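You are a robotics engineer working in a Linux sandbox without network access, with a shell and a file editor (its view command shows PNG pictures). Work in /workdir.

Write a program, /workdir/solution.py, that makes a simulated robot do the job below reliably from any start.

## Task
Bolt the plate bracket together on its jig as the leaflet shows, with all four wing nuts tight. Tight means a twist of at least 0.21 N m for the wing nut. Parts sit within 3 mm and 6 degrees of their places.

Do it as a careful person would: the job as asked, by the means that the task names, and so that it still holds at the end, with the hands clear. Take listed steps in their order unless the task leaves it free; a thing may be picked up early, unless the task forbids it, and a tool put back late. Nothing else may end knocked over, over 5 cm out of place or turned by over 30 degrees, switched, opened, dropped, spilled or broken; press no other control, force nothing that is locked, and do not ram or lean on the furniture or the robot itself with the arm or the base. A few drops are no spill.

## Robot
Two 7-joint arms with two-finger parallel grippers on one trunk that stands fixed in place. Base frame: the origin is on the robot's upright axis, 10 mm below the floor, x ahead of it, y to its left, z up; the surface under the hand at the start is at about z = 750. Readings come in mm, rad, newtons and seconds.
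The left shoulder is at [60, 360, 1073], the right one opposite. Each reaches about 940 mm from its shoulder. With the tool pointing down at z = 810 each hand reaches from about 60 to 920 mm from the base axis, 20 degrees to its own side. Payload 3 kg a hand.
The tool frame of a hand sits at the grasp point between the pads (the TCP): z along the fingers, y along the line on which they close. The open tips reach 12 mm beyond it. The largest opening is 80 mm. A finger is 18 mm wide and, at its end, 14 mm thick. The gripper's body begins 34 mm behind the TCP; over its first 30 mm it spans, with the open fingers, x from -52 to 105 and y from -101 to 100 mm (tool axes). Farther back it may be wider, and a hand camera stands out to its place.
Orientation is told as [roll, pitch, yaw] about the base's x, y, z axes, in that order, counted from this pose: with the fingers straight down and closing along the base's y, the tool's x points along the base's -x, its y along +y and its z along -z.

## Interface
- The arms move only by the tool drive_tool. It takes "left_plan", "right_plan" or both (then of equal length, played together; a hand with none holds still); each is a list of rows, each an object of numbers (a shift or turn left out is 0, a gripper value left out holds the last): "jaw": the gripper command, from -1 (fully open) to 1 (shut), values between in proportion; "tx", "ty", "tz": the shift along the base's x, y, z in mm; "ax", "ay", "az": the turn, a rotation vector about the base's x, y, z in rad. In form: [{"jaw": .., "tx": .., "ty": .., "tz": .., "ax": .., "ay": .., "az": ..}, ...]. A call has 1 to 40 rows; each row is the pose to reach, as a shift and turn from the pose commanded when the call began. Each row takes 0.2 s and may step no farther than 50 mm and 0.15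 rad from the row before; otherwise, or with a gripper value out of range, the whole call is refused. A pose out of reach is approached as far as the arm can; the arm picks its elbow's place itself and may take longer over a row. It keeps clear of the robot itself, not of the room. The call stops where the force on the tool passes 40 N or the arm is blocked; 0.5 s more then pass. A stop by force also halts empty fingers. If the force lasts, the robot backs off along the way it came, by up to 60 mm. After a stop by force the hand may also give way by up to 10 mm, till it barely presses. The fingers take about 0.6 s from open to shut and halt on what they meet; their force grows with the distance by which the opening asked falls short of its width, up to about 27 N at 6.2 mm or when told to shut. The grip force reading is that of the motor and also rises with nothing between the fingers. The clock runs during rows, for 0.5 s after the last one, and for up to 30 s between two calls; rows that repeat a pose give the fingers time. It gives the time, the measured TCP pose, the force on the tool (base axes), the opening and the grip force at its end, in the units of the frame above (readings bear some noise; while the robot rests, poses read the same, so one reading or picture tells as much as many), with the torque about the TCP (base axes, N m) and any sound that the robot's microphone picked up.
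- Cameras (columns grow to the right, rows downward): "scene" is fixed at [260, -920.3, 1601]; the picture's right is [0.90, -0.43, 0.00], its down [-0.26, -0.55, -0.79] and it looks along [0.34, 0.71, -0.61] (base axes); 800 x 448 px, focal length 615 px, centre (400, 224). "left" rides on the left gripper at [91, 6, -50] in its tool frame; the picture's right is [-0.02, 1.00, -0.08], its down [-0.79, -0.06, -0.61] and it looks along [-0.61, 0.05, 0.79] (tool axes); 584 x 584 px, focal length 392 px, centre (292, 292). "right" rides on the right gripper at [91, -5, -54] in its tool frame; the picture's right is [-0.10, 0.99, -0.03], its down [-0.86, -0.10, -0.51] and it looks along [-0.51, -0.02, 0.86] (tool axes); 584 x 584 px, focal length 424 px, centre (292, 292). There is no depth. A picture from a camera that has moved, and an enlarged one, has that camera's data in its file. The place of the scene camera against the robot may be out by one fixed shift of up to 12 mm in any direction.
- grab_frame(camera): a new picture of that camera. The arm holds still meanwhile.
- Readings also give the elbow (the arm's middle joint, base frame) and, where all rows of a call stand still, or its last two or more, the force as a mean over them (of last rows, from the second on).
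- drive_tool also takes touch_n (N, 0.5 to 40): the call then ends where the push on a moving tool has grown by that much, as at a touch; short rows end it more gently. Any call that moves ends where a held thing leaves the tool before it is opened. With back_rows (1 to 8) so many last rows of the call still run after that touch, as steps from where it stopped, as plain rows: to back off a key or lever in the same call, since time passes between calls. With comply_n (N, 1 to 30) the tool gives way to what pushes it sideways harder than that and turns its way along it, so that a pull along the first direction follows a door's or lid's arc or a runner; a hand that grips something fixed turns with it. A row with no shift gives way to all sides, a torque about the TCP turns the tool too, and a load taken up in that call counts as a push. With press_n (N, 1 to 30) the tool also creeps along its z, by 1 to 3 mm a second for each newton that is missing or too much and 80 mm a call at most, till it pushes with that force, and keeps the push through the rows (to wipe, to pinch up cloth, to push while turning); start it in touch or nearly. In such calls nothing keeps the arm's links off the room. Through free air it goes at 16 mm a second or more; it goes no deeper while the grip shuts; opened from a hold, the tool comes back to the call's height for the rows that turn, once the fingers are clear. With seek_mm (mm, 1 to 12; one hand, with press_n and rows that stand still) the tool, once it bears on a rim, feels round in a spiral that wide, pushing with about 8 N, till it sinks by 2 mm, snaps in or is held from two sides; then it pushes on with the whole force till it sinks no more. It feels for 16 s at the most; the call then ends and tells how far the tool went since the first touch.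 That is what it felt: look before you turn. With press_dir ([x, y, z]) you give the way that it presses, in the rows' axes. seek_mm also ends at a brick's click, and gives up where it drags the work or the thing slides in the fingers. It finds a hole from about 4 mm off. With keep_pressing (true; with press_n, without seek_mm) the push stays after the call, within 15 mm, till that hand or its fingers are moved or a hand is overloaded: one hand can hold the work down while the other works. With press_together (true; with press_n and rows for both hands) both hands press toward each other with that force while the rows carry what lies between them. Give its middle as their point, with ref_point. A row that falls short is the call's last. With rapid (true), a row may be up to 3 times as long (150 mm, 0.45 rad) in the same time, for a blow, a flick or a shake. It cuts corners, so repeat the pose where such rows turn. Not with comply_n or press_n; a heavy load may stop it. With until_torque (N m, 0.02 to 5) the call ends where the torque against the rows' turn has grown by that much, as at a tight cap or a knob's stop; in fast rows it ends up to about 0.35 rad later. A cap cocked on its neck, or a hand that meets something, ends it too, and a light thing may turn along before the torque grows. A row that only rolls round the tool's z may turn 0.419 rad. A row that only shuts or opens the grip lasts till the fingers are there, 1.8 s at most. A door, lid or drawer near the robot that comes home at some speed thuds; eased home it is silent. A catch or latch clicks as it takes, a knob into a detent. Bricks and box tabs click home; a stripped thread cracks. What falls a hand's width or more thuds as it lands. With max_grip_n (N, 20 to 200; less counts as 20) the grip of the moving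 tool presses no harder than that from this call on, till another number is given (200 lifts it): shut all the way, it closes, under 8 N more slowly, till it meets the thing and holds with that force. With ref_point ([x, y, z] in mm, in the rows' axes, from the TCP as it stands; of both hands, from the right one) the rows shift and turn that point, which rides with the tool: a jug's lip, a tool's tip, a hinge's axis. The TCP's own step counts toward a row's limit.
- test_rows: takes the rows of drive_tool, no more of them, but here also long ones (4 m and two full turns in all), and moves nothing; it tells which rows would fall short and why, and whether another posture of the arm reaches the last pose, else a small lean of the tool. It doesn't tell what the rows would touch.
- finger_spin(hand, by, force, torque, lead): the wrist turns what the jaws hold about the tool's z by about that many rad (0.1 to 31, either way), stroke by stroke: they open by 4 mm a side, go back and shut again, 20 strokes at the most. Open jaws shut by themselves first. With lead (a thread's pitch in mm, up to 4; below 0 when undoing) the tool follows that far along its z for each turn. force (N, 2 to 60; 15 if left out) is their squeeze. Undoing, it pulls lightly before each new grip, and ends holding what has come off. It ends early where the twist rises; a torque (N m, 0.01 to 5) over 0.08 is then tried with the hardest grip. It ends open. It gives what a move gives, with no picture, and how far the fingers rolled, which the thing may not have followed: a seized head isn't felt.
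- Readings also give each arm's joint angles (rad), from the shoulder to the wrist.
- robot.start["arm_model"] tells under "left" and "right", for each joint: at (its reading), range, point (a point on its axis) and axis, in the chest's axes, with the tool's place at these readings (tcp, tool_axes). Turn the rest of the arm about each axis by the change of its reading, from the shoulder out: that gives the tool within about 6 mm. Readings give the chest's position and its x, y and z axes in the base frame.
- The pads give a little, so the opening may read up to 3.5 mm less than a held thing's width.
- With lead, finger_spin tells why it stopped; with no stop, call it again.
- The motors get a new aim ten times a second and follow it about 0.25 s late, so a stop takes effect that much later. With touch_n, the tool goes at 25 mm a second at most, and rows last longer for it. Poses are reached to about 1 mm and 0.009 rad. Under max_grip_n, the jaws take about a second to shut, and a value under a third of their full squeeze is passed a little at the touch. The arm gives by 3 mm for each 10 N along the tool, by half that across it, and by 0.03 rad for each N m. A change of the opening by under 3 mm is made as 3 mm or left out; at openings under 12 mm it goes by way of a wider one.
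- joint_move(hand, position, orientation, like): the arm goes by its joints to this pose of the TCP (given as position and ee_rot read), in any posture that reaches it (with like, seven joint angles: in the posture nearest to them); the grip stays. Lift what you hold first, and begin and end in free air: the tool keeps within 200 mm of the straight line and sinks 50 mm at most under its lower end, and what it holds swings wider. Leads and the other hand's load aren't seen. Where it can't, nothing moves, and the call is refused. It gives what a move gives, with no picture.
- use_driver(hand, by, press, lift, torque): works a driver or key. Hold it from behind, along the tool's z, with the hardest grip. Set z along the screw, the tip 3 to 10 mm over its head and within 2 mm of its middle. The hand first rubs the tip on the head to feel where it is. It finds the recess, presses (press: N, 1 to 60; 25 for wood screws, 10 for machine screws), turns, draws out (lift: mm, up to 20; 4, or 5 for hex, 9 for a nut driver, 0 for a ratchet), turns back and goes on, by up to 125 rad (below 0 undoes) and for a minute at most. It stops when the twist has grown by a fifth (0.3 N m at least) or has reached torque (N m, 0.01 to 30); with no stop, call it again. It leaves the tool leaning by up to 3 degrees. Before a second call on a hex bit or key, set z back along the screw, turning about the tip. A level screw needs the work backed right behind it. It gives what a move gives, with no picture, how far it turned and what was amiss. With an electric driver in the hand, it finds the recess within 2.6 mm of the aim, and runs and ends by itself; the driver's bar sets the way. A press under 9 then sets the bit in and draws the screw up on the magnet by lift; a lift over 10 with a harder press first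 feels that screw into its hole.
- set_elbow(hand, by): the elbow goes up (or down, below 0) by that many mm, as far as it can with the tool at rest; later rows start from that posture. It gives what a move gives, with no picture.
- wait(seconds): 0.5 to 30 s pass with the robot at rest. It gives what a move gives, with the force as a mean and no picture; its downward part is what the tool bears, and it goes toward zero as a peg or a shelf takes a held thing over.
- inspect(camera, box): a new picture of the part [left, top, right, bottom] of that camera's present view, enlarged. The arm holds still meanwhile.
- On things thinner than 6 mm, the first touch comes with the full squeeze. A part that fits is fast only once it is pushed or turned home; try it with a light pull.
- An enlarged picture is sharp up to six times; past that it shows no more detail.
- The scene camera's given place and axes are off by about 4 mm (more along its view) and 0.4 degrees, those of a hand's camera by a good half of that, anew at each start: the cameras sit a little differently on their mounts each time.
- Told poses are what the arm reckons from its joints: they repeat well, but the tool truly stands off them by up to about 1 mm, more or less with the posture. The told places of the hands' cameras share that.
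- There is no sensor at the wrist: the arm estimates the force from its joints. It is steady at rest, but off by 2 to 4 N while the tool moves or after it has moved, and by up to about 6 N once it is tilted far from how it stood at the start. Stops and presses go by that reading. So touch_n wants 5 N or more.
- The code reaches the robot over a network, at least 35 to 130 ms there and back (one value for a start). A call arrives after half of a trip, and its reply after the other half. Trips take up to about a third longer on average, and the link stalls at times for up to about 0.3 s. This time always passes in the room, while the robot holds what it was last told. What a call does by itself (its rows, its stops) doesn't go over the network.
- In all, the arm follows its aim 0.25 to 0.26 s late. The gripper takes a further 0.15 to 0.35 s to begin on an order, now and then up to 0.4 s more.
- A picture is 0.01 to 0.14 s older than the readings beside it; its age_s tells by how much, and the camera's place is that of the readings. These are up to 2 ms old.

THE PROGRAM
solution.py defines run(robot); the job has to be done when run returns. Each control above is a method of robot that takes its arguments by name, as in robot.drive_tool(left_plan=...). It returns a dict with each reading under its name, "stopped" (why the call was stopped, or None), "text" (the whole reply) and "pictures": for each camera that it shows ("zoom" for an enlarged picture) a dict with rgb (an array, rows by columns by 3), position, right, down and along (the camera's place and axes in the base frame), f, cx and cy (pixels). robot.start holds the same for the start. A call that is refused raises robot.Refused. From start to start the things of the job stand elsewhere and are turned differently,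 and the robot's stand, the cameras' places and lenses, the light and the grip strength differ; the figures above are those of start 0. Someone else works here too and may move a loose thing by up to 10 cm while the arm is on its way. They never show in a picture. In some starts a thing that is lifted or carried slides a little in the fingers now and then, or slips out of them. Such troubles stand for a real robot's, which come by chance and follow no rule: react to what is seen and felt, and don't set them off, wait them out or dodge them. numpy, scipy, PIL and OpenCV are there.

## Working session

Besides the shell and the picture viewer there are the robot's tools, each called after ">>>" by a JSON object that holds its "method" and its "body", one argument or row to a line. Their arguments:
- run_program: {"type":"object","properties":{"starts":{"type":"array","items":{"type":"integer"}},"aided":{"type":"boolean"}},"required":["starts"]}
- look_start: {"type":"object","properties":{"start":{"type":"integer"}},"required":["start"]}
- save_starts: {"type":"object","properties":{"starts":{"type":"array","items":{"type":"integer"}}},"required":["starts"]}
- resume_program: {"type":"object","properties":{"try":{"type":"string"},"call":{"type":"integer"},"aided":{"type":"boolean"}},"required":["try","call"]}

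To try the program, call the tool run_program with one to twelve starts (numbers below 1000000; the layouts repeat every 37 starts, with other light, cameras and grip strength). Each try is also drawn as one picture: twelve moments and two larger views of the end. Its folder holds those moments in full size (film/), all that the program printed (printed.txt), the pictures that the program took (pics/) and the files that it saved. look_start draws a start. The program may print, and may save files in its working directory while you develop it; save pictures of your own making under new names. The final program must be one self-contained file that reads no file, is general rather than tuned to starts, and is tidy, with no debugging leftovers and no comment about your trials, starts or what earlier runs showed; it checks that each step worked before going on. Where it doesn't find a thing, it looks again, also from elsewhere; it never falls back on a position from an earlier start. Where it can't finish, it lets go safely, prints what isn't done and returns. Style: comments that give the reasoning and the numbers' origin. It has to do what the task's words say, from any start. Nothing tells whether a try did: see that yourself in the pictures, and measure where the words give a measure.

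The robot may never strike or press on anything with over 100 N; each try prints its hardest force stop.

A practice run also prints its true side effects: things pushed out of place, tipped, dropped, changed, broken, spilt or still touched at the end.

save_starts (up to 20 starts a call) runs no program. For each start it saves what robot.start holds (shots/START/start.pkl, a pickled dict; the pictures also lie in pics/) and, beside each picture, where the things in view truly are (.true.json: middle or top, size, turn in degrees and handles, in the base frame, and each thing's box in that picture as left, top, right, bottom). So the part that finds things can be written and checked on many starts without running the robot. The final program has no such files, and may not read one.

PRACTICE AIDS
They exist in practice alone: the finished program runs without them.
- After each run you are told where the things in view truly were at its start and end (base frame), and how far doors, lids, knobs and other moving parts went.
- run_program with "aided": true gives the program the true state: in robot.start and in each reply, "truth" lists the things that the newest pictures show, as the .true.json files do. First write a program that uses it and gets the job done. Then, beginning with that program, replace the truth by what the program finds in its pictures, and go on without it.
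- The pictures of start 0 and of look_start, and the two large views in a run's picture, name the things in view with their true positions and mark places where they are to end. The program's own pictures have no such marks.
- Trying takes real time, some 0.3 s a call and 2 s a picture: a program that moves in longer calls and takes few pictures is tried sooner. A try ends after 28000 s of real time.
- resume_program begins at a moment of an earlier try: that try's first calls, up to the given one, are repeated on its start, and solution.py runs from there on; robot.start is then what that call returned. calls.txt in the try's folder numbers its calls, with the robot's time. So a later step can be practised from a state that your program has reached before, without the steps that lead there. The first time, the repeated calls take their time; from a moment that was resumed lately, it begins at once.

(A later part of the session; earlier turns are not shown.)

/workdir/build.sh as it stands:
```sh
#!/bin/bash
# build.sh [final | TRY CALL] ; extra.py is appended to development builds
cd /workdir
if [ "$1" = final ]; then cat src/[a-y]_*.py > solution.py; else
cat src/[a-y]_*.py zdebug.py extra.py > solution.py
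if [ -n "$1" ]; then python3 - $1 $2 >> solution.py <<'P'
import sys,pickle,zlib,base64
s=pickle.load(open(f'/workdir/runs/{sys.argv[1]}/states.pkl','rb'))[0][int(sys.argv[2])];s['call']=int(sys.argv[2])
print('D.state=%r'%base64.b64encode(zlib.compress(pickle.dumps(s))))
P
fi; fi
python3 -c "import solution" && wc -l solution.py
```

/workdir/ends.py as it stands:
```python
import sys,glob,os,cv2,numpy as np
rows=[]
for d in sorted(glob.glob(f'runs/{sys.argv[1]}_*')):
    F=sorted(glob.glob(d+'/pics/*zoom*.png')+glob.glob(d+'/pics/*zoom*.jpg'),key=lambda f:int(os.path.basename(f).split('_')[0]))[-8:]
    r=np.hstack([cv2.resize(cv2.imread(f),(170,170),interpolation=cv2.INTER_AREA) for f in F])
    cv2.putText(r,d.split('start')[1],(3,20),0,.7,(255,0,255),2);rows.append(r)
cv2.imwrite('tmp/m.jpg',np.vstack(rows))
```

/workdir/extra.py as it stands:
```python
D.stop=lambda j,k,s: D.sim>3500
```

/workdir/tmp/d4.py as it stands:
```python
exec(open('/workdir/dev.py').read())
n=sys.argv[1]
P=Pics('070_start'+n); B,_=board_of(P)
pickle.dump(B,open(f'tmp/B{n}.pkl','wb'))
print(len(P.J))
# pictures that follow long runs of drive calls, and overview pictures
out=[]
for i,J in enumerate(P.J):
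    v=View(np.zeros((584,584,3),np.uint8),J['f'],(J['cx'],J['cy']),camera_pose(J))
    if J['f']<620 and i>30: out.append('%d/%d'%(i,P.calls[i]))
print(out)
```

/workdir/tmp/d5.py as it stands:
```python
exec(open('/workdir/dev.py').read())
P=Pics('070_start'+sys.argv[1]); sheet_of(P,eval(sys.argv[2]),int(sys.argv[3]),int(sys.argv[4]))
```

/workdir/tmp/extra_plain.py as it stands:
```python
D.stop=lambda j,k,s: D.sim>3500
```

```bash
cd /workdir && cp tmp/extra_plain.py extra.py && ./build.sh final && awk 'length>120' solution.py | wc -l && grep -nE "open\(|pickle|truth|imwrite" solution.py; diff solution.py tmp/final_070.py | grep -c '^[<>]'; cp solution.py tmp/final_074.py; rm -rf tmp/src_074; cp -r src tmp/src_074; ls runs | sed 's/.*start//' | sort -nu | tail -3
```

```text
2258 solution.py
0
30
881
924
932
```

>>> {"method": "run_program", "body": {
  "starts": [1000,1040,1078,1119,1158,1198,1237,1277,1316,1356,1396,1439]
}}

```text
start 1000: the program ran to its end; ended at 2265 s after 1090 calls; force stops 0; side effects: none; picture: runs/074_start1000/film.png
truly, at the start (base frame, mm): slim bracket plate middle [587.0, 198.0, 758.0], turned -92.0 degrees; grey felt liner middle [689.0, 399.0, 759.0], turned 161.0 degrees; slim bracket plate middle [693.0, 501.0, 758.0], turned 173.0 degrees; long bolt middle [824.0, -182.0, 753.0], turned -91.0 degrees; white spacer middle [530.0, 236.0, 751.0], turned -180.0 degrees; wide washer middle [632.0, 26.0, 754.0], turned 78.0 degrees; long bolt middle [600.0, -16.0, 762.0], turned -114.0 degrees; white spacer middle [565.0, -34.0, 751.0], turned 57.0 degrees; wide washer middle [630.0, -31.0, 754.0], turned -107.0 degrees; long bolt middle [510.0, -123.0, 762.0], turned -156.0 degrees; white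 spacer middle [553.0, -105.0, 751.0], turned -73.0 degrees; wide washer middle [628.0, -89.0, 754.0], turned -111.0 degrees; long bolt middle [632.0, -177.0, 762.0], turned -11.0 degrees; white spacer middle [526.0, -33.0, 751.0], turned 159.0 degrees; wide washer middle [627.0, -147.0, 754.0], turned 69.0 degrees; wing nut middle [510.0, 64.0, 749.0], turned -5.0 degrees
truly, at the end (base frame, mm): slim bracket plate middle [722.0, 194.0, 766.0], turned -92.0 degrees; grey felt liner middle [722.0, 194.0, 770.0], turned 88.0 degrees; slim bracket plate middle [723.0, 194.0, 790.0], turned 88.0 degrees; long bolt middle [725.0, 284.0, 780.0], turned -104.0 degrees; white spacer middle [719.0, 104.0, 781.0], turned -160.0 degrees; wide washer middle [725.0, 284.0, 793.0], turned 99.0 degrees; wing nut middle [719.0, 104.0, 802.0], turned -150.0 degrees; wing nut middle [725.0, 284.0, 802.0], turned -151.0 degrees; wing nut middle [721.0, 164.0, 802.0], turned -132.0 degrees; wing nut middle [723.0, 224.0, 802.0], turned -136.0 degrees; label middle [646.0, -519.0, 809.0], turned -92.0 degrees; mailer left front ear middle [518.0, -720.0, 735.0], turned to -0.0 degrees (shut 90.0, open 0.0); mailer left inner wall middle [607.0, -644.0, 735.0], turned to 0.0 degrees (shut 90.0, open 0.0); mailer left wall top middle [606.0, -678.0, 735.0], turned to 0.0 degrees (shut 90.0, open 0.0); mailer left outer wall middle [605.0, -713.0, 735.0], turned to -0.0 degrees (shut 90.0, open 0.0); label feeder middle [687.0, -520.0, 771.0], turned -92.0 degrees
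truly, parts that move: mailer left front ear turns from 90 (shut) to 0 (open) degrees: -0 at the start, -0 to -0 on the way, -0 at the end; mailer left inner wall turns from 90 (shut) to 0 (open) degrees: 0 at the start, 0 to 0 on the way, 0 at the end; mailer left wall top turns from 90 (shut) to 0 (open) degrees: 0 at the start, 0 to 0 on the way, 0 at the end; mailer left outer wall turns from 90 (shut) to 0 (open) degrees: -0 at the start, -0 to -0 on the way, -0 at the end
Trying again: the bolt has slid in the fingers.
Trying again: the bolt has slid in the fingers.
Trying again: the fingers didn't take the spacer as planned.
Trying again: the washer has slid in the fingers.
Trying again: the fingers met something on their way to the wing nut.
Trying again: the fingers didn't take the wing nut as planned.
The bracket is bolted together, with all four wing nuts tight.

start 1040: the program ran to its end; ended at 1689 s after 848 calls; force stops 0; side effects: none; picture: runs/074_start1040/film.png
truly, at the start (base frame, mm): slim bracket plate middle [602.0, 305.0, 759.0], turned 97.0 degrees; grey felt liner middle [672.0, 513.0, 760.0], turned -6.0 degrees; slim bracket plate middle [660.0, 620.0, 759.0], turned -1.0 degrees; long bolt middle [618.0, 444.0, 763.0], turned 38.0 degrees; white spacer middle [543.0, 385.0, 751.0], turned -150.0 degrees; wide washer middle [672.0, 142.0, 754.0], turned -103.0 degrees; long bolt middle [728.0, 142.0, 763.0], turned 109.0 degrees; white spacer middle [570.0, -83.0, 751.0], turned -39.0 degrees; wide washer middle [680.0, 85.0, 754.0], turned 96.0 degrees; long bolt middle [790.0, 64.0, 763.0], turned 166.0 degrees; white spacer middle [841.0, 142.0, 751.0], turned 80.0 degrees; wide washer middle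 [687.0, 27.0, 754.0], turned 105.0 degrees; long bolt middle [863.0, 215.0, 754.0], turned -46.0 degrees; white spacer middle [677.0, -89.0, 742.0], turned -28.0 degrees; wide washer middle [694.0, -31.0, 754.0], turned -107.0 degrees; wing nut middle [801.0, 5.0, 750.0], turned 80.0 degrees
truly, at the end (base frame, mm): slim bracket plate middle [735.0, 322.0, 767.0], turned 97.0 degrees; grey felt liner middle [736.0, 321.0, 771.0], turned -83.0 degrees; slim bracket plate middle [736.0, 321.0, 790.0], turned -83.0 degrees; long bolt middle [747.0, 232.0, 781.0], turned 26.0 degrees; white spacer middle [747.0, 232.0, 781.0], turned -158.0 degrees; wide washer middle [740.0, 292.0, 793.0], turned -82.0 degrees; long bolt middle [740.0, 292.0, 781.0], turned 85.0 degrees; wide washer middle [732.0, 351.0, 793.0], turned 112.0 degrees; white spacer middle [731.0, 351.0, 781.0], turned 96.0 degrees; wide washer middle [747.0, 232.0, 793.0], turned 121.0 degrees; long bolt middle [725.0, 411.0, 781.0], turned -36.0 degrees; white spacer middle [724.0, 410.0, 781.0], turned 7.0 degrees; wide washer middle [725.0, 411.0, 793.0], turned -76.0 degrees; wing nut middle [725.0, 411.0, 802.0], turned -94.0 degrees; wing nut middle [747.0, 232.0, 802.0], turned -168.0 degrees; wing nut middle [732.0, 351.0, 802.0], turned -133.0 degrees
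The bracket is bolted together, with all four wing nuts tight.

start 1078: the program ran to its end; ended at 2066 s after 1040 calls; force stops 0; side effects: none; picture: runs/074_start1078/film.png
truly, at the start (base frame, mm): slim bracket plate middle [570.0, 254.0, 758.0], turned 88.0 degrees; grey felt liner middle [668.0, 454.0, 759.0], turned 172.0 degrees; slim bracket plate middle [674.0, 557.0, 758.0], turned -1.0 degrees; long bolt middle [632.0, 258.0, 762.0], turned 102.0 degrees; white spacer middle [475.0, -91.0, 750.0], turned 141.0 degrees; wide washer middle [613.0, 82.0, 753.0], turned -64.0 degrees; long bolt middle [632.0, 234.0, 762.0], turned -107.0 degrees; white spacer middle [769.0, -34.0, 750.0], turned 137.0 degrees; wide washer middle [612.0, 25.0, 753.0], turned 106.0 degrees; long bolt middle [794.0, -151.0, 753.0], turned -14.0 degrees; white spacer middle [471.0, -54.0, 750.0], turned 32.0 degrees; wide washer middle [609.0, -33.0, 753.0], turned -110.0 degrees; long bolt middle [634.0, 114.0, 762.0], turned 141.0 degrees; white spacer middle [482.0, -30.0, 750.0], turned -167.0 degrees; wide washer middle [606.0, -91.0, 753.0], turned 74.0 degrees; wing nut middle [490.0, 218.0, 749.0], turned -116.0 degrees
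truly, at the end (base frame, mm): slim bracket plate middle [705.0, 250.0, 790.0], turned 88.0 degrees; grey felt liner middle [705.0, 250.0, 770.0], turned 88.0 degrees; slim bracket plate middle [704.0, 249.0, 766.0], turned -92.0 degrees; long bolt middle [701.0, 159.0, 780.0], turned 74.0 degrees; wide washer middle [702.0, 160.0, 792.0], turned -111.0 degrees; long bolt middle [704.0, 219.0, 780.0], turned -164.0 degrees; long bolt middle [708.0, 339.0, 780.0], turned -44.0 degrees; long bolt middle [706.0, 279.0, 780.0], turned 76.0 degrees; wide washer middle [708.0, 340.0, 792.0], turned 103.0 degrees; wing nut middle [708.0, 339.0, 801.0], turned 54.0 degrees; wing nut middle [701.0, 159.0, 801.0], turned -139.0 degrees; wing nut middle [704.0, 219.0, 801.0], turned -130.0 degrees; wing nut middle [706.0, 279.0, 801.0], turned -149.0 degrees; mailer left front ear middle [494.0, -663.0, 735.0], turned to -0.0 degrees (shut 90.0, open 0.0); label middle [623.0, -463.0, 809.0], turned -92.0 degrees; mailer left inner wall middle [583.0, -588.0, 735.0], turned to 0.0 degrees (shut 90.0, open 0.0)
truly, parts that move: mailer left front ear turns from 90 (shut) to 0 (open) degrees: -0 at the start, -0 to -0 on the way, -0 at the end; mailer left inner wall turns from 90 (shut) to 0 (open) degrees: 0 at the start, 0 to 0 on the way, 0 at the end
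Trying again: the bolt has slid in the fingers.
Trying again: the left arm was stopped on its way: stopped in row 11 (left hand): the held thing left the tool; the commanded pose is now the measured one.
Trying again: the left arm was stopped on its way: stopped in row 4 (left hand): the held thing left the tool; the commanded pose is now the measured one.
Trying again: the right arm was stopped on its way: stopped in row 6 (right hand): the held thing left the tool; the commanded pose is now the measured one.
Trying again: the left arm was stopped on its way: stopped in row 9 (left hand): the held thing left the tool; the commanded pose is now the measured one.
Trying again: the left arm was stopped on its way up: stopped in row 4 (left hand): the held thing left the tool; the commanded pose is now the measured one.
The bracket is bolted together, with all four wing nuts tight.

start 1119: the program ran to its end; ended at 1823 s after 926 calls; force stops 0; side effects: none; picture: runs/074_start1119/film.png
truly, at the start (base frame, mm): slim bracket plate middle [573.0, 93.0, 767.0], turned 90.0 degrees; grey felt liner middle [672.0, 289.0, 768.0], turned -19.0 degrees; slim bracket plate middle [672.0, 402.0, 767.0], turned 175.0 degrees; long bolt middle [811.0, -234.0, 771.0], turned -168.0 degrees; white spacer middle [483.0, -254.0, 759.0], turned -128.0 degrees; wide washer middle [622.0, -78.0, 762.0], turned -115.0 degrees; long bolt middle [496.0, -199.0, 771.0], turned 122.0 degrees; white spacer middle [796.0, 90.0, 759.0], turned -102.0 degrees; wide washer middle [622.0, -136.0, 762.0], turned 84.0 degrees; long bolt middle [703.0, -255.0, 771.0], turned -116.0 degrees; white spacer middle [492.0, -145.0, 759.0], turned 95.0 degrees;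 wide washer middle [622.0, -194.0, 762.0], turned 80.0 degrees; long bolt middle [772.0, -21.0, 771.0], turned -137.0 degrees; white spacer middle [529.0, -45.0, 759.0], turned 45.0 degrees; wide washer middle [622.0, -252.0, 762.0], turned -91.0 degrees; wing nut middle [793.0, 18.0, 758.0], turned 166.0 degrees
truly, at the end (base frame, mm): slim bracket plate middle [708.0, 92.0, 775.0], turned 90.0 degrees; grey felt liner middle [708.0, 92.0, 778.0], turned -90.0 degrees; slim bracket plate middle [708.0, 93.0, 798.0], turned 90.0 degrees; long bolt middle [708.0, 183.0, 789.0], turned 137.0 degrees; white spacer middle [708.0, 182.0, 789.0], turned -90.0 degrees; wide washer middle [708.0, 183.0, 801.0], turned 89.0 degrees; long bolt middle [708.0, 123.0, 789.0], turned -162.0 degrees; white spacer middle [708.0, 2.0, 789.0], turned 60.0 degrees; wing nut middle [708.0, 183.0, 810.0], turned 166.0 degrees; wing nut middle [708.0, 63.0, 810.0], turned -167.0 degrees; wing nut middle [708.0, 123.0, 810.0], turned -152.0 degrees; wing nut middle [707.0, 3.0, 810.0], turned 179.0 degrees; label middle [651.0, -622.0, 817.0], turned -90.0 degrees; label feeder middle [691.0, -622.0, 780.0], turned -90.0 degrees; mailer left inner wall middle [615.0, -748.0, 744.0], turned to 0.0 degrees (shut 90.0, open 0.0); mailer left front ear middle [528.0, -827.0, 744.0], turned to -0.0 degrees (shut 90.0, open 0.0)
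truly, parts that move: mailer left inner wall turns from 90 (shut) to 0 (open) degrees: 0 at the start, 0 to 0 on the way, 0 at the end; mailer left front ear turns from 90 (shut) to 0 (open) degrees: -0 at the start, -0 to -0 on the way, -0 at the end
The bracket is bolted together, with all four wing nuts tight.

start 1158: the program ran to its end; ended at 2411 s after 1149 calls; force stops 0; side effects: none; picture: runs/074_start1158/film.png
truly, at the start (base frame, mm): slim bracket plate middle [612.0, 149.0, 765.0], turned 93.0 degrees; grey felt liner middle [704.0, 353.0, 766.0], turned 3.0 degrees; slim bracket plate middle [698.0, 457.0, 765.0], turned 167.0 degrees; long bolt middle [765.0, -166.0, 769.0], turned -28.0 degrees; white spacer middle [531.0, -22.0, 757.0], turned -94.0 degrees; wide washer middle [668.0, -21.0, 760.0], turned 100.0 degrees; long bolt middle [847.0, 29.0, 769.0], turned -145.0 degrees; white spacer middle [522.0, -139.0, 748.0], turned 143.0 degrees; wide washer middle [669.0, -78.0, 760.0], turned 74.0 degrees; long bolt middle [563.0, -122.0, 769.0], turned 142.0 degrees; white spacer middle [847.0, 124.0, 757.0], turned -149.0 degrees; wide washer middle [671.0, -136.0, 760.0], turned 87.0 degrees; long bolt middle [651.0, -218.0, 769.0], turned -46.0 degrees; white spacer middle [837.0, -116.0, 757.0], turned 152.0 degrees; wide washer middle [672.0, -194.0, 760.0], turned -110.0 degrees; wing nut middle [836.0, 169.0, 756.0], turned -5.0 degrees
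truly, at the end (base frame, mm): slim bracket plate middle [749.0, 151.0, 773.0], turned 92.0 degrees; grey felt liner middle [748.0, 151.0, 776.0], turned -88.0 degrees; slim bracket plate middle [748.0, 152.0, 796.0], turned 92.0 degrees; long bolt middle [746.0, 242.0, 787.0], turned 20.0 degrees; wide washer middle [749.0, 122.0, 799.0], turned 105.0 degrees; white spacer middle [748.0, 182.0, 787.0], turned -153.0 degrees; white spacer middle [745.0, 242.0, 787.0], turned 142.0 degrees; wide washer middle [746.0, 242.0, 799.0], turned -61.0 degrees; wing nut middle [746.0, 242.0, 808.0], turned 40.0 degrees; wing nut middle [751.0, 62.0, 808.0], turned -127.0 degrees; wing nut middle [748.0, 182.0, 808.0], turned -158.0 degrees; wing nut middle [749.0, 122.0, 808.0], turned -132.0 degrees; label middle [712.0, -565.0, 815.0], turned -89.0 degrees; mailer left front ear middle [595.0, -773.0, 742.0], turned to -0.0 degrees (shut 90.0, open 0.0); mailer left inner wall middle [679.0, -691.0, 742.0], turned to 0.0 degrees (shut 90.0, open 0.0); mailer left wall top middle [680.0, -725.0, 742.0], turned to 0.0 degrees (shut 90.0, open 0.0)
truly, parts that move: mailer left front ear turns from 90 (shut) to 0 (open) degrees: -0 at the start, -0 to -0 on the way, -0 at the end; mailer left inner wall turns from 90 (shut) to 0 (open) degrees: 0 at the start, 0 to 0 on the way, 0 at the end; mailer left wall top turns from 90 (shut) to 0 (open) degrees: 0 at the start, 0 to 0 on the way, 0 at the end
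Trying again: the bolt has slid in the fingers.
Trying again: the bolt has slid in the fingers.
Trying again: the washer has slid in the fingers.
Trying again: the fingers didn't take the wing nut as planned.
Trying again: no wing nut is where one was seen.
The bracket is bolted together, with all four wing nuts tight.

start 1198: the program ran to its end; ended at 2483 s after 1161 calls; force stops 0; side effects: none; picture: runs/074_start1198/film.png
truly, at the start (base frame, mm): slim bracket plate middle [524.0, 26.0, 760.0], turned -96.0 degrees; grey felt liner middle [639.0, 216.0, 761.0], turned 164.0 degrees; slim bracket plate middle [658.0, 319.0, 760.0], turned -28.0 degrees; long bolt middle [583.0, -123.0, 764.0], turned -116.0 degrees; white spacer middle [724.0, -216.0, 752.0], turned 5.0 degrees; wide washer middle [554.0, -148.0, 755.0], turned -68.0 degrees; long bolt middle [749.0, 11.0, 764.0], turned -62.0 degrees; white spacer middle [583.0, 7.0, 752.0], turned -47.0 degrees; wide washer middle [546.0, -206.0, 755.0], turned 91.0 degrees; long bolt middle [437.0, -288.0, 764.0], turned 22.0 degrees; white spacer middle [501.0, -97.0, 752.0], turned 92.0 degrees; wide washer middle [540.0, -264.0, 755.0], turned -114.0 degrees; long bolt middle [692.0, -396.0, 755.0], turned 151.0 degrees; white spacer middle [748.0, -47.0, 752.0], turned 49.0 degrees; wide washer middle [533.0, -321.0, 755.0], turned -116.0 degrees; wing nut middle [537.0, 179.0, 751.0], turned -126.0 degrees
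truly, at the end (base frame, mm): slim bracket plate middle [659.0, 10.0, 768.0], turned -97.0 degrees; grey felt liner middle [658.0, 11.0, 772.0], turned 83.0 degrees; slim bracket plate middle [658.0, 11.0, 791.0], turned -96.0 degrees; long bolt middle [647.0, -79.0, 782.0], turned 132.0 degrees; white spacer middle [655.0, -19.0, 782.0], turned 25.0 degrees; wide washer middle [648.0, -79.0, 794.0], turned -97.0 degrees; long bolt middle [655.0, -20.0, 782.0], turned -111.0 degrees; white spacer middle [668.0, 100.0, 782.0], turned -37.0 degrees; long bolt middle [669.0, 100.0, 782.0], turned -170.0 degrees; white spacer middle [662.0, 40.0, 782.0], turned 54.0 degrees; wide washer middle [668.0, 100.0, 794.0], turned -33.0 degrees; wing nut middle [647.0, -79.0, 803.0], turned -164.0 degrees; wing nut middle [662.0, 40.0, 803.0], turned 30.0 degrees; wing nut middle [655.0, -20.0, 803.0], turned -171.0 degrees; wing nut middle [669.0, 100.0, 803.0], turned -140.0 degrees; label middle [519.0, -693.0, 810.0], turned -97.0 degrees
Trying again: the bolt has slid in the fingers.
Trying again: the fingers didn't take the spacer as planned.
Trying again: the washer has slid in the fingers.
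Trying again: the washer has slid in the fingers.
Trying again: the wing nut isn't where it was let go.
Trying again: the fingers met something on their way to the wing nut.
Trying again: the fingers met something on their way to the wing nut.
The bracket is bolted together, with all four wing nuts tight.

start 1237: the program ran to its end; ended at 2109 s after 1077 calls; force stops 0; side effects: none; picture: runs/074_start1237/film.png
truly, at the start (base frame, mm): slim bracket plate middle [573.0, 159.0, 764.0], turned 88.0 degrees; grey felt liner middle [674.0, 359.0, 765.0], turned 173.0 degrees; slim bracket plate middle [681.0, 467.0, 764.0], turned -22.0 degrees; long bolt middle [712.0, -183.0, 768.0], turned -26.0 degrees; white spacer middle [562.0, 8.0, 756.0], turned -72.0 degrees; wide washer middle [617.0, -13.0, 759.0], turned -88.0 degrees; long bolt middle [774.0, -112.0, 768.0], turned 56.0 degrees; white spacer middle [789.0, -74.0, 756.0], turned -131.0 degrees; wide washer middle [616.0, -71.0, 759.0], turned 102.0 degrees; long bolt middle [683.0, -169.0, 768.0], turned 77.0 degrees; white spacer middle [735.0, 10.0, 756.0], turned 149.0 degrees; wide washer middle [613.0, -129.0, 759.0], turned -98.0 degrees; long bolt middle [491.0, -109.0, 768.0], turned 97.0 degrees; white spacer middle [782.0, 39.0, 756.0], turned -120.0 degrees; wide washer middle [611.0, -187.0, 759.0], turned -102.0 degrees; wing nut middle [496.0, 162.0, 755.0], turned 66.0 degrees
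truly, at the end (base frame, mm): slim bracket plate middle [707.0, 155.0, 772.0], turned 88.0 degrees; grey felt liner middle [708.0, 155.0, 776.0], turned 88.0 degrees; slim bracket plate middle [708.0, 154.0, 796.0], turned -92.0 degrees; wide washer middle [709.0, 184.0, 798.0], turned -165.0 degrees; long bolt middle [711.0, 244.0, 786.0], turned 16.0 degrees; white spacer middle [707.0, 125.0, 786.0], turned 163.0 degrees; white spacer middle [708.0, 184.0, 786.0], turned -108.0 degrees; wide washer middle [710.0, 244.0, 798.0], turned -70.0 degrees; wing nut middle [707.0, 124.0, 807.0], turned -145.0 degrees; wing nut middle [711.0, 244.0, 807.0], turned -149.0 degrees; wing nut middle [705.0, 64.0, 807.0], turned -155.0 degrees; wing nut middle [709.0, 184.0, 807.0], turned -156.0 degrees; label middle [629.0, -559.0, 814.0], turned -92.0 degrees; mailer left inner wall middle [590.0, -683.0, 741.0], turned to 0.0 degrees (shut 90.0, open 0.0); label feeder middle [670.0, -560.0, 777.0], turned -92.0 degrees; mailer left front ear middle [500.0, -760.0, 741.0], turned to -0.0 degrees (shut 90.0, open 0.0)
truly, parts that move: mailer left inner wall turns from 90 (shut) to 0 (open) degrees: 0 at the start, 0 to 0 on the way, 0 at the end; mailer left front ear turns from 90 (shut) to 0 (open) degrees: -0 at the start, -0 to -0 on the way, -0 at the end
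Trying again: the bolt has slid in the fingers.
Trying again: the bolt has slid in the fingers.
Trying again: the bolt has slid in the fingers.
Trying again: the bolt has slid in the fingers.
Trying again: the washer didn't go down onto its seat.
Trying again: the washer isn't where it was let go.
Trying again: the fingers didn't take the wing nut as planned.
Trying again: the right arm was stopped on its way: stopped in row 7 (right hand): the held thing left the tool; the commanded pose is now the measured one.
The bracket is bolted together, with all four wing nuts tight.

start 1277: the program ran to its end; ended at 1692 s after 850 calls; force stops 0; side effects: none; picture: runs/074_start1277/film.png
truly, at the start (base frame, mm): slim bracket plate middle [507.0, 191.0, 774.0], turned 90.0 degrees; grey felt liner middle [603.0, 386.0, 775.0], turned 174.0 degrees; slim bracket plate middle [605.0, 498.0, 774.0], turned -165.0 degrees; long bolt middle [432.0, 56.0, 778.0], turned -131.0 degrees; white spacer middle [683.0, -124.0, 767.0], turned 27.0 degrees; wide washer middle [558.0, 18.0, 769.0], turned -105.0 degrees; long bolt middle [592.0, -128.0, 778.0], turned -161.0 degrees; white spacer middle [654.0, -155.0, 767.0], turned -158.0 degrees; wide washer middle [558.0, -40.0, 769.0], turned 101.0 degrees; long bolt middle [598.0, 47.0, 778.0], turned 32.0 degrees; white spacer middle [615.0, -37.0, 767.0], turned -145.0 degrees; wide washer middle [557.0, -98.0, 769.0], turned 92.0 degrees; long bolt middle [699.0, 46.0, 778.0], turned 18.0 degrees; white spacer middle [603.0, -162.0, 767.0], turned 101.0 degrees; wide washer middle [556.0, -156.0, 769.0], turned 87.0 degrees; wing nut middle [477.0, 336.0, 765.0], turned -130.0 degrees
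truly, at the end (base frame, mm): slim bracket plate middle [645.0, 188.0, 782.0], turned 90.0 degrees; grey felt liner middle [644.0, 188.0, 786.0], turned 90.0 degrees; slim bracket plate middle [644.0, 188.0, 806.0], turned 90.0 degrees; long bolt middle [645.0, 278.0, 796.0], turned -162.0 degrees; long bolt middle [644.0, 158.0, 796.0], turned -42.0 degrees; wide washer middle [645.0, 278.0, 808.0], turned 113.0 degrees; wing nut middle [645.0, 278.0, 817.0], turned -134.0 degrees; wing nut middle [644.0, 158.0, 817.0], turned -144.0 degrees; wing nut middle [645.0, 218.0, 817.0], turned -151.0 degrees; wing nut middle [644.0, 98.0, 817.0], turned -161.0 degrees; label middle [583.0, -527.0, 825.0], turned -91.0 degrees; mailer left inner wall middle [546.0, -652.0, 751.0], turned to 0.0 degrees (shut 90.0, open 0.0); label feeder middle [624.0, -527.0, 787.0], turned -91.0 degrees; mailer left wall top middle [546.0, -687.0, 751.0], turned to 0.0 degrees (shut 90.0, open 0.0); mailer left front ear middle [459.0, -731.0, 751.0], turned to -0.0 degrees (shut 90.0, open 0.0); mailer left outer wall middle [546.0, -722.0, 751.0], turned to -0.0 degrees (shut 90.0, open 0.0)
truly, parts that move: mailer left inner wall turns from 90 (shut) to 0 (open) degrees: 0 at the start, 0 to 0 on the way, 0 at the end; mailer left wall top turns from 90 (shut) to 0 (open) degrees: 0 at the start, 0 to 0 on the way, 0 at the end; mailer left front ear turns from 90 (shut) to 0 (open) degrees: -0 at the start, -0 to -0 on the way, -0 at the end; mailer left outer wall turns from 90 (shut) to 0 (open) degrees: -0 at the start, -0 to -0 on the way, -0 at the end
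The bracket is bolted together, with all four wing nuts tight.

start 1316: the program ran to its end; ended at 2037 s after 1008 calls; force stops 1, the hardest at 68 N; side effects: none; picture: runs/074_start1316/film.png
truly, at the start (base frame, mm): slim bracket plate middle [620.0, 26.0, 757.0], turned 84.0 degrees; grey felt liner middle [737.0, 212.0, 758.0], turned 2.0 degrees; slim bracket plate middle [746.0, 329.0, 757.0], turned 22.0 degrees; long bolt middle [677.0, -28.0, 761.0], turned -119.0 degrees; white spacer middle [821.0, -59.0, 749.0], turned -141.0 degrees; wide washer middle [651.0, -149.0, 752.0], turned 96.0 degrees; long bolt middle [817.0, -195.0, 761.0], turned 19.0 degrees; white spacer middle [655.0, -342.0, 749.0], turned -9.0 degrees; wide washer middle [645.0, -206.0, 752.0], turned -89.0 degrees; long bolt middle [687.0, 7.0, 761.0], turned -26.0 degrees; white spacer middle [498.0, -329.0, 749.0], turned 138.0 degrees; wide washer middle [638.0, -264.0, 752.0], turned 74.0 degrees; long bolt middle [670.0, -85.0, 761.0], turned 127.0 degrees; white spacer middle [517.0, -211.0, 749.0], turned 109.0 degrees; wide washer middle [632.0, -321.0, 752.0], turned -90.0 degrees; wing nut middle [579.0, -112.0, 748.0], turned -97.0 degrees
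truly, at the end (base frame, mm): slim bracket plate middle [754.0, 12.0, 765.0], turned 84.0 degrees; grey felt liner middle [754.0, 11.0, 768.0], turned -96.0 degrees; slim bracket plate middle [754.0, 12.0, 788.0], turned 84.0 degrees; long bolt middle [744.0, -78.0, 779.0], turned -168.0 degrees; white spacer middle [763.0, 101.0, 779.0], turned -125.0 degrees; long bolt middle [764.0, 101.0, 779.0], turned -49.0 degrees; long bolt middle [751.0, -19.0, 779.0], turned -47.0 degrees; long bolt middle [758.0, 41.0, 779.0], turned 133.0 degrees; wide washer middle [763.0, 101.0, 791.0], turned -23.0 degrees; wing nut middle [744.0, -78.0, 800.0], turned 2.0 degrees; wing nut middle [758.0, 41.0, 800.0], turned -149.0 degrees; wing nut middle [751.0, -19.0, 800.0], turned -173.0 degrees; wing nut middle [764.0, 101.0, 800.0], turned -178.0 degrees; label middle [622.0, -694.0, 807.0], turned -96.0 degrees; label feeder middle [663.0, -698.0, 770.0], turned -96.0 degrees; mailer left inner wall middle [574.0, -815.0, 734.0], turned to 0.0 degrees (shut 90.0, open 0.0)
truly, parts that move: mailer left inner wall turns from 90 (shut) to 0 (open) degrees: 0 at the start, 0 to 0 on the way, 0 at the end
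Trying again: the fingers didn't take the washer as planned.
Trying again: the fingers didn't take the washer as planned.
The bracket is bolted together, with all four wing nuts tight.

start 1356: the program ran to its end; ended at 1866 s after 943 calls; force stops 0; side effects: none; picture: runs/074_start1356/film.png
truly, at the start (base frame, mm): slim bracket plate middle [600.0, 203.0, 767.0], turned 91.0 degrees; grey felt liner middle [689.0, 405.0, 768.0], turned 19.0 degrees; slim bracket plate middle [692.0, 518.0, 767.0], turned -7.0 degrees; long bolt middle [529.0, 113.0, 771.0], turned -56.0 degrees; white spacer middle [565.0, 68.0, 759.0], turned 4.0 degrees; wide washer middle [653.0, 34.0, 762.0], turned -103.0 degrees; long bolt middle [808.0, 87.0, 771.0], turned 106.0 degrees; white spacer middle [837.0, -28.0, 759.0], turned -47.0 degrees; wide washer middle [654.0, -24.0, 762.0], turned -83.0 degrees; long bolt middle [648.0, 162.0, 771.0], turned -97.0 degrees; white spacer middle [742.0, 63.0, 759.0], turned -50.0 degrees; wide washer middle [655.0, -82.0, 762.0], turned 76.0 degrees; long bolt middle [725.0, -78.0, 771.0], turned -37.0 degrees; white spacer middle [538.0, 10.0, 759.0], turned 152.0 degrees; wide washer middle [656.0, -140.0, 762.0], turned 95.0 degrees; wing nut middle [537.0, 171.0, 758.0], turned 128.0 degrees
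truly, at the end (base frame, mm): slim bracket plate middle [736.0, 205.0, 775.0], turned 91.0 degrees; grey felt liner middle [736.0, 205.0, 779.0], turned -89.0 degrees; slim bracket plate middle [736.0, 205.0, 798.0], turned -89.0 degrees; long bolt middle [736.0, 175.0, 789.0], turned -100.0 degrees; white spacer middle [736.0, 175.0, 789.0], turned 16.0 degrees; wide washer middle [737.0, 115.0, 801.0], turned -80.0 degrees; long bolt middle [735.0, 235.0, 789.0], turned 79.0 degrees; white spacer middle [733.0, 295.0, 789.0], turned -25.0 degrees; wide washer middle [736.0, 175.0, 801.0], turned -74.0 degrees; long bolt middle [737.0, 115.0, 789.0], turned -102.0 degrees; white spacer middle [737.0, 115.0, 789.0], turned -47.0 degrees; wide washer middle [735.0, 236.0, 801.0], turned 106.0 degrees; long bolt middle [734.0, 295.0, 789.0], turned -40.0 degrees; white spacer middle [735.0, 236.0, 789.0], turned -179.0 degrees; wide washer middle [734.0, 295.0, 801.0], turned 136.0 degrees; wing nut middle [737.0, 115.0, 810.0], turned -162.0 degrees
Trying again: the bolt has slid in the fingers.
The bracket is bolted together, with all four wing nuts tight.

start 1396: the program ran to its end; ended at 1868 s after 942 calls; force stops 0; side effects: none; picture: runs/074_start1396/film.png
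truly, at the start (base frame, mm): slim bracket plate middle [527.0, 210.0, 769.0], turned 95.0 degrees; grey felt liner middle [601.0, 413.0, 770.0], turned 168.0 degrees; slim bracket plate middle [592.0, 522.0, 769.0], turned -1.0 degrees; long bolt middle [472.0, -34.0, 773.0], turned -134.0 degrees; white spacer middle [458.0, 61.0, 762.0], turned 129.0 degrees; wide washer middle [592.0, 44.0, 764.0], turned 87.0 degrees; long bolt middle [572.0, 300.0, 773.0], turned 21.0 degrees; white spacer middle [450.0, -132.0, 753.0], turned 100.0 degrees; wide washer middle [597.0, -13.0, 764.0], turned 82.0 degrees; long bolt middle [548.0, -118.0, 773.0], turned -101.0 degrees; white spacer middle [753.0, 94.0, 762.0], turned -20.0 degrees; wide washer middle [602.0, -71.0, 764.0], turned -95.0 degrees; long bolt middle [647.0, 35.0, 773.0], turned 117.0 degrees; white spacer middle [680.0, 1.0, 762.0], turned 17.0 degrees; wide washer middle [607.0, -128.0, 764.0], turned 113.0 degrees; wing nut middle [453.0, -86.0, 751.0], turned 170.0 degrees
truly, at the end (base frame, mm): slim bracket plate middle [662.0, 221.0, 777.0], turned 95.0 degrees; grey felt liner middle [662.0, 221.0, 781.0], turned 95.0 degrees; slim bracket plate middle [662.0, 221.0, 801.0], turned -85.0 degrees; wide washer middle [654.0, 311.0, 803.0], turned 125.0 degrees; long bolt middle [669.0, 132.0, 791.0], turned -37.0 degrees; long bolt middle [654.0, 311.0, 791.0], turned -95.0 degrees; white spacer middle [670.0, 131.0, 792.0], turned -19.0 degrees; wing nut middle [669.0, 132.0, 812.0], turned -160.0 degrees; wing nut middle [654.0, 311.0, 812.0], turned -126.0 degrees; label middle [670.0, -495.0, 820.0], turned -85.0 degrees; mailer left front ear middle [566.0, -710.0, 746.0], turned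 to -0.0 degrees (shut 90.0, open 0.0); mailer left inner wall middle [646.0, -624.0, 746.0], turned to 0.0 degrees (shut 90.0, open 0.0); mailer left wall top middle [649.0, -658.0, 746.0], turned to 0.0 degrees (shut 90.0, open 0.0); mailer left outer wall middle [652.0, -693.0, 746.0], turned to -0.0 degrees (shut 90.0, open 0.0); label feeder middle [710.0, -492.0, 782.0], turned -85.0 degrees; mailer front wall middle [576.0, -830.0, 746.0], turned to 0.0 degrees (shut 90.0, open 0.0)
truly, parts that move: mailer left front ear turns from 90 (shut) to 0 (open) degrees: -0 at the start, -0 to -0 on the way, -0 at the end; mailer left inner wall turns from 90 (shut) to 0 (open) degrees: 0 at the start, 0 to 0 on the way, 0 at the end; mailer left wall top turns from 90 (shut) to 0 (open) degrees: 0 at the start, 0 to 0 on the way, 0 at the end; mailer left outer wall turns from 90 (shut) to 0 (open) degrees: -0 at the start, -0 to -0 on the way, -0 at the end; mailer front wall turns from 90 (shut) to 0 (open) degrees: 0 at the start, 0 to 0 on the way, 0 at the end
Trying again: the fingers didn't take the spacer as planned.
The bracket is bolted together, with all four wing nuts tight.

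start 1439: the program ran to its end; ended at 1796 s after 917 calls; force stops 0; side effects: none; picture: runs/074_start1439/film.png
truly, at the start (base frame, mm): slim bracket plate middle [611.0, 213.0, 763.0], turned 93.0 degrees; grey felt liner middle [696.0, 418.0, 764.0], turned 169.0 degrees; slim bracket plate middle [693.0, 530.0, 763.0], turned 158.0 degrees; long bolt middle [555.0, -9.0, 767.0], turned 164.0 degrees; white spacer middle [526.0, 190.0, 756.0], turned 106.0 degrees; wide washer middle [672.0, 49.0, 759.0], turned 95.0 degrees; long bolt middle [623.0, -146.0, 767.0], turned 165.0 degrees; white spacer middle [841.0, 29.0, 756.0], turned 84.0 degrees; wide washer middle [675.0, -9.0, 759.0], turned -69.0 degrees; long bolt middle [865.0, 160.0, 758.0], turned 151.0 degrees; white spacer middle [681.0, -170.0, 756.0], turned 3.0 degrees; wide washer middle [679.0, -67.0, 759.0], turned -104.0 degrees; long bolt middle [847.0, -35.0, 767.0], turned -66.0 degrees; white spacer middle [864.0, -132.0, 756.0], turned -9.0 degrees; wide washer middle [682.0, -125.0, 759.0], turned 76.0 degrees; wing nut middle [704.0, 11.0, 754.0], turned 119.0 degrees
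truly, at the end (base frame, mm): slim bracket plate middle [747.0, 223.0, 771.0], turned 94.0 degrees; grey felt liner middle [747.0, 222.0, 775.0], turned 94.0 degrees; slim bracket plate middle [747.0, 223.0, 795.0], turned 94.0 degrees; long bolt middle [745.0, 253.0, 785.0], turned -160.0 degrees; long bolt middle [742.0, 313.0, 785.0], turned -98.0 degrees; white spacer middle [741.0, 313.0, 786.0], turned 78.0 degrees; wide washer middle [741.0, 313.0, 797.0], turned 108.0 degrees; wing nut middle [742.0, 313.0, 806.0], turned -133.0 degrees; wing nut middle [749.0, 193.0, 806.0], turned 68.0 degrees; wing nut middle [745.0, 253.0, 806.0], turned -123.0 degrees; mailer left front ear middle [624.0, -705.0, 740.0], turned to -0.0 degrees (shut 90.0, open 0.0); label middle [734.0, -494.0, 814.0], turned -87.0 degrees; mailer left inner wall middle [706.0, -621.0, 740.0], turned to 0.0 degrees (shut 90.0, open 0.0); mailer left wall top middle [708.0, -656.0, 740.0], turned to 0.0 degrees (shut 90.0, open 0.0); mailer left outer wall middle [710.0, -690.0, 740.0], turned to -0.0 degrees (shut 90.0, open 0.0); mailer front wall middle [630.0, -825.0, 740.0], turned to 0.0 degrees (shut 90.0, open 0.0)
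truly, parts that move: mailer left front ear turns from 90 (shut) to 0 (open) degrees: -0 at the start, -0 to -0 on the way, -0 at the end; mailer left inner wall turns from 90 (shut) to 0 (open) degrees: 0 at the start, 0 to 0 on the way, 0 at the end; mailer left wall top turns from 90 (shut) to 0 (open) degrees: 0 at the start, 0 to 0 on the way, 0 at the end; mailer left outer wall turns from 90 (shut) to 0 (open) degrees: -0 at the start, -0 to -0 on the way, -0 at the end; mailer front wall turns from 90 (shut) to 0 (open) degrees: 0 at the start, 0 to 0 on the way, 0 at the end
Trying again: the left arm was stopped on its way: stopped in row 7 (left hand): the held thing left the tool; the commanded pose is now the measured one.
Trying again: the wing nut isn't as it was seen.
The bracket is bolted together, with all four wing nuts tight.
```

```bash
cd /workdir && python3 ends.py 074 && cp tmp/m.jpg tmp/ends074.jpg && sed "s/070_start/074_start/" tmp/d4.py > tmp/d4b.py && python3 tmp/d4b.py 1316
```

```text
279
['31/66', '91/225', '92/232', '93/237', '94/239', '96/243', '97/250', '98/255', '124/352', '126/356', '127/363', '128/368', '147/436', '160/475']
```

View /workdir/tmp/ends074.jpg

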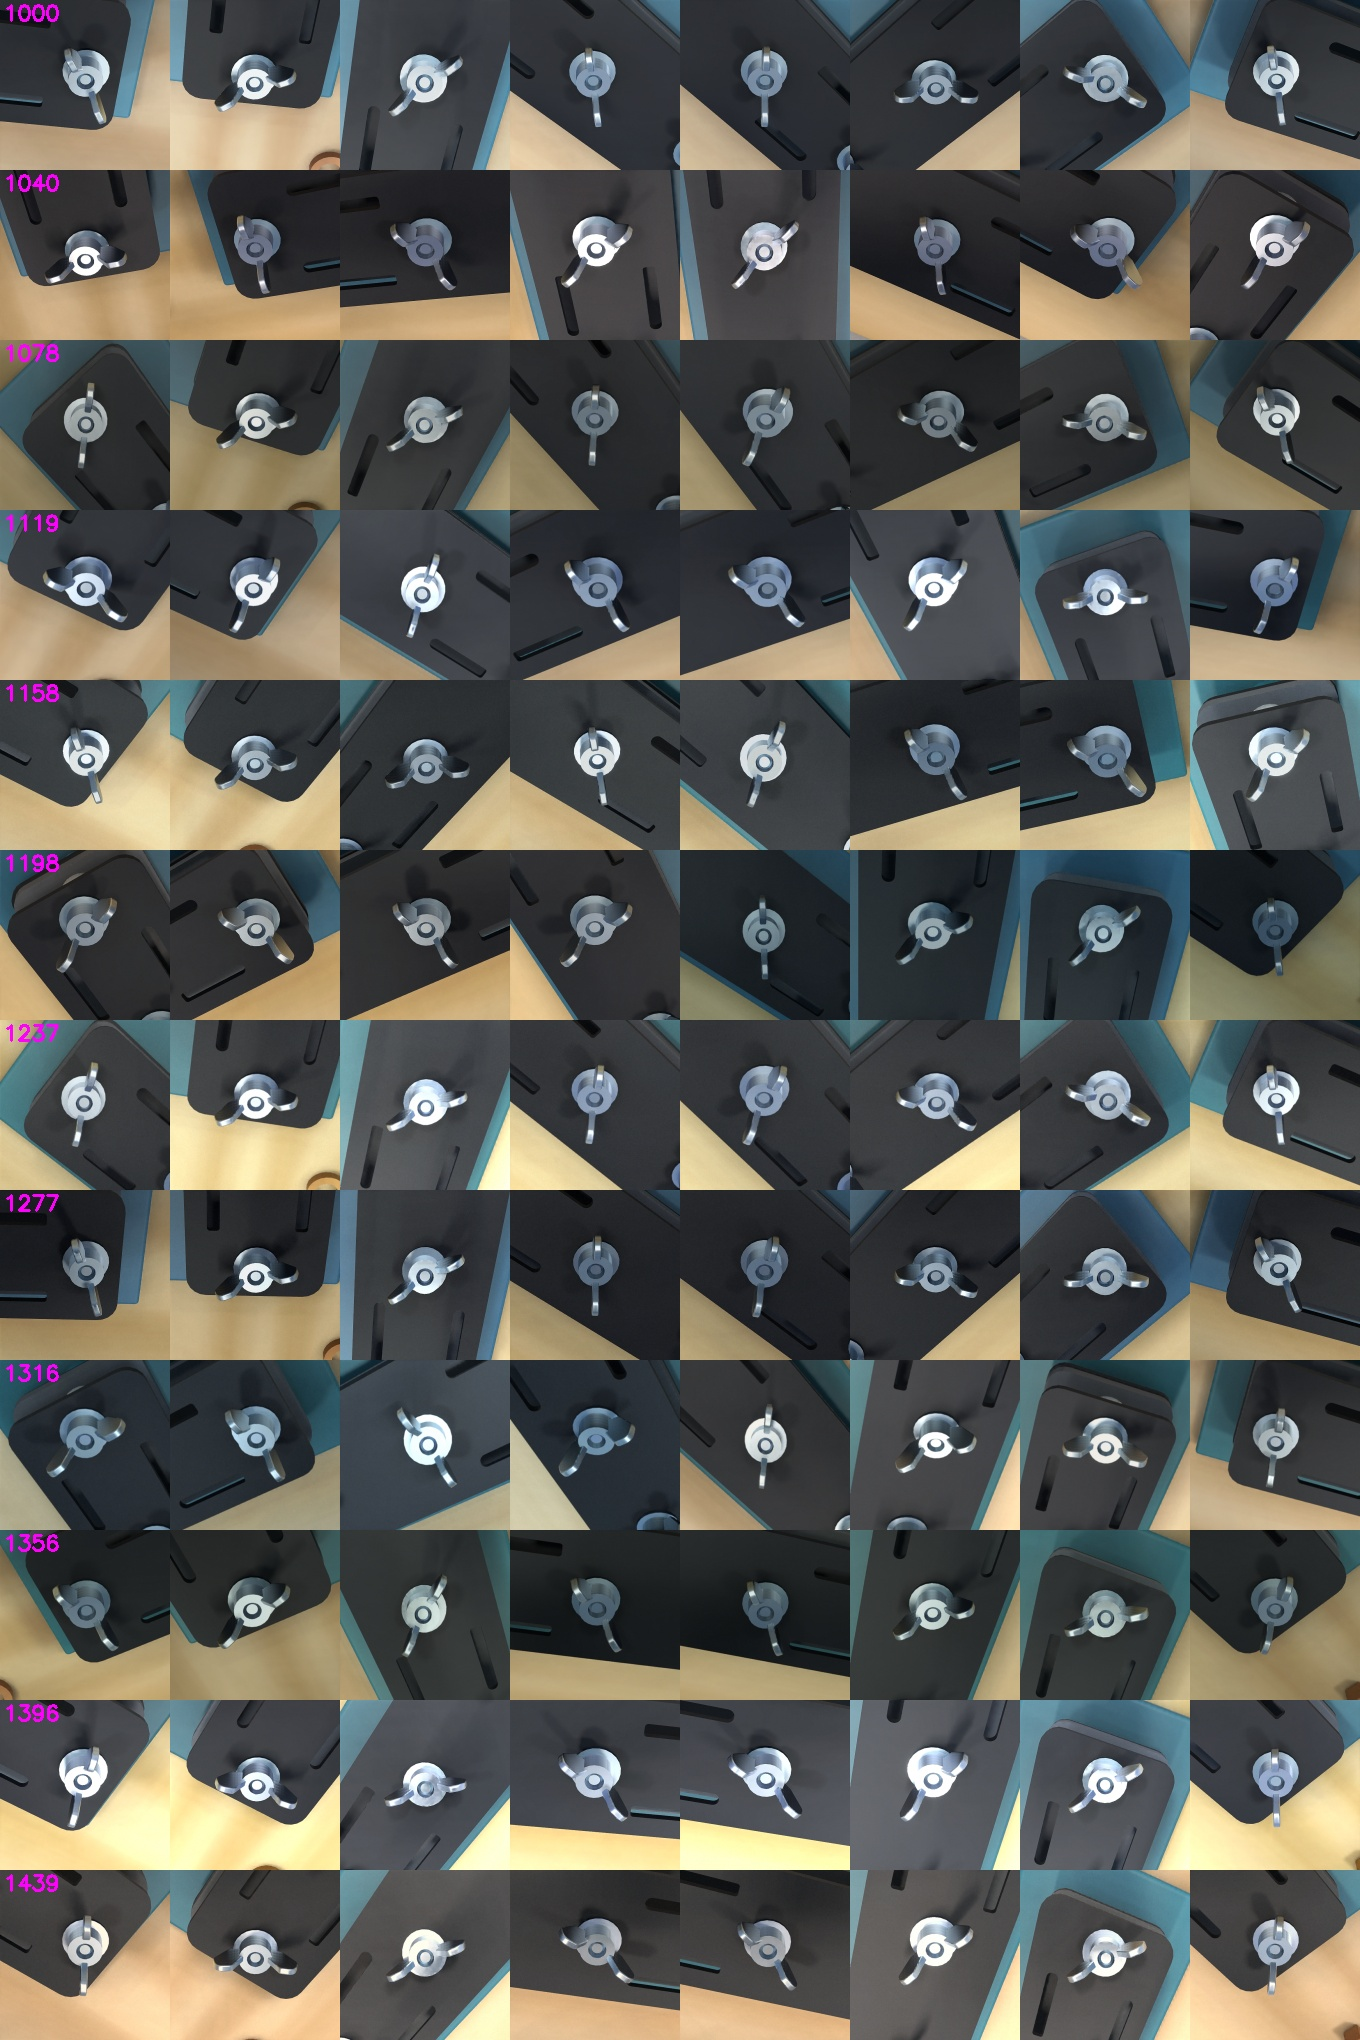

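```bash
cd /workdir && cmp solution.py tmp/final_074.py && echo "solution.py is the validated build"; sed "s/070_start/074_start/" tmp/d5.py > tmp/d5b.py && python3 tmp/d5b.py 1316 "[*range(143,149),*range(149,155),*range(156,162)]" 6 240; sed -n '426,437p;465,476p' runs/074_start1316/calls.txt | paste - - - -
```

```text
solution.py is the validated build
426 848.5 s drive_tool	427 848.6 s inspect	428 853.1 s drive_tool	429 853.2 s inspect
430 854.6 s drive_tool	431 856.2 s drive_tool	432 857.8 s drive_tool	433 859.5 s drive_tool
434 861.3 s drive_tool	435 866.3 s drive_tool	436 866.4 s inspect	437 869.2 s drive_tool
465 916.9 s inspect	466 920.5 s drive_tool	467 920.6 s inspect	468 922.0 s drive_tool
469 923.6 s drive_tool	470 925.1 s drive_tool	471 926.1 s drive_tool	472 927.6 s drive_tool
473 929.4 s drive_tool	474 933.0 s drive_tool	475 933.1 s inspect	476 935.9 s drive_tool
```

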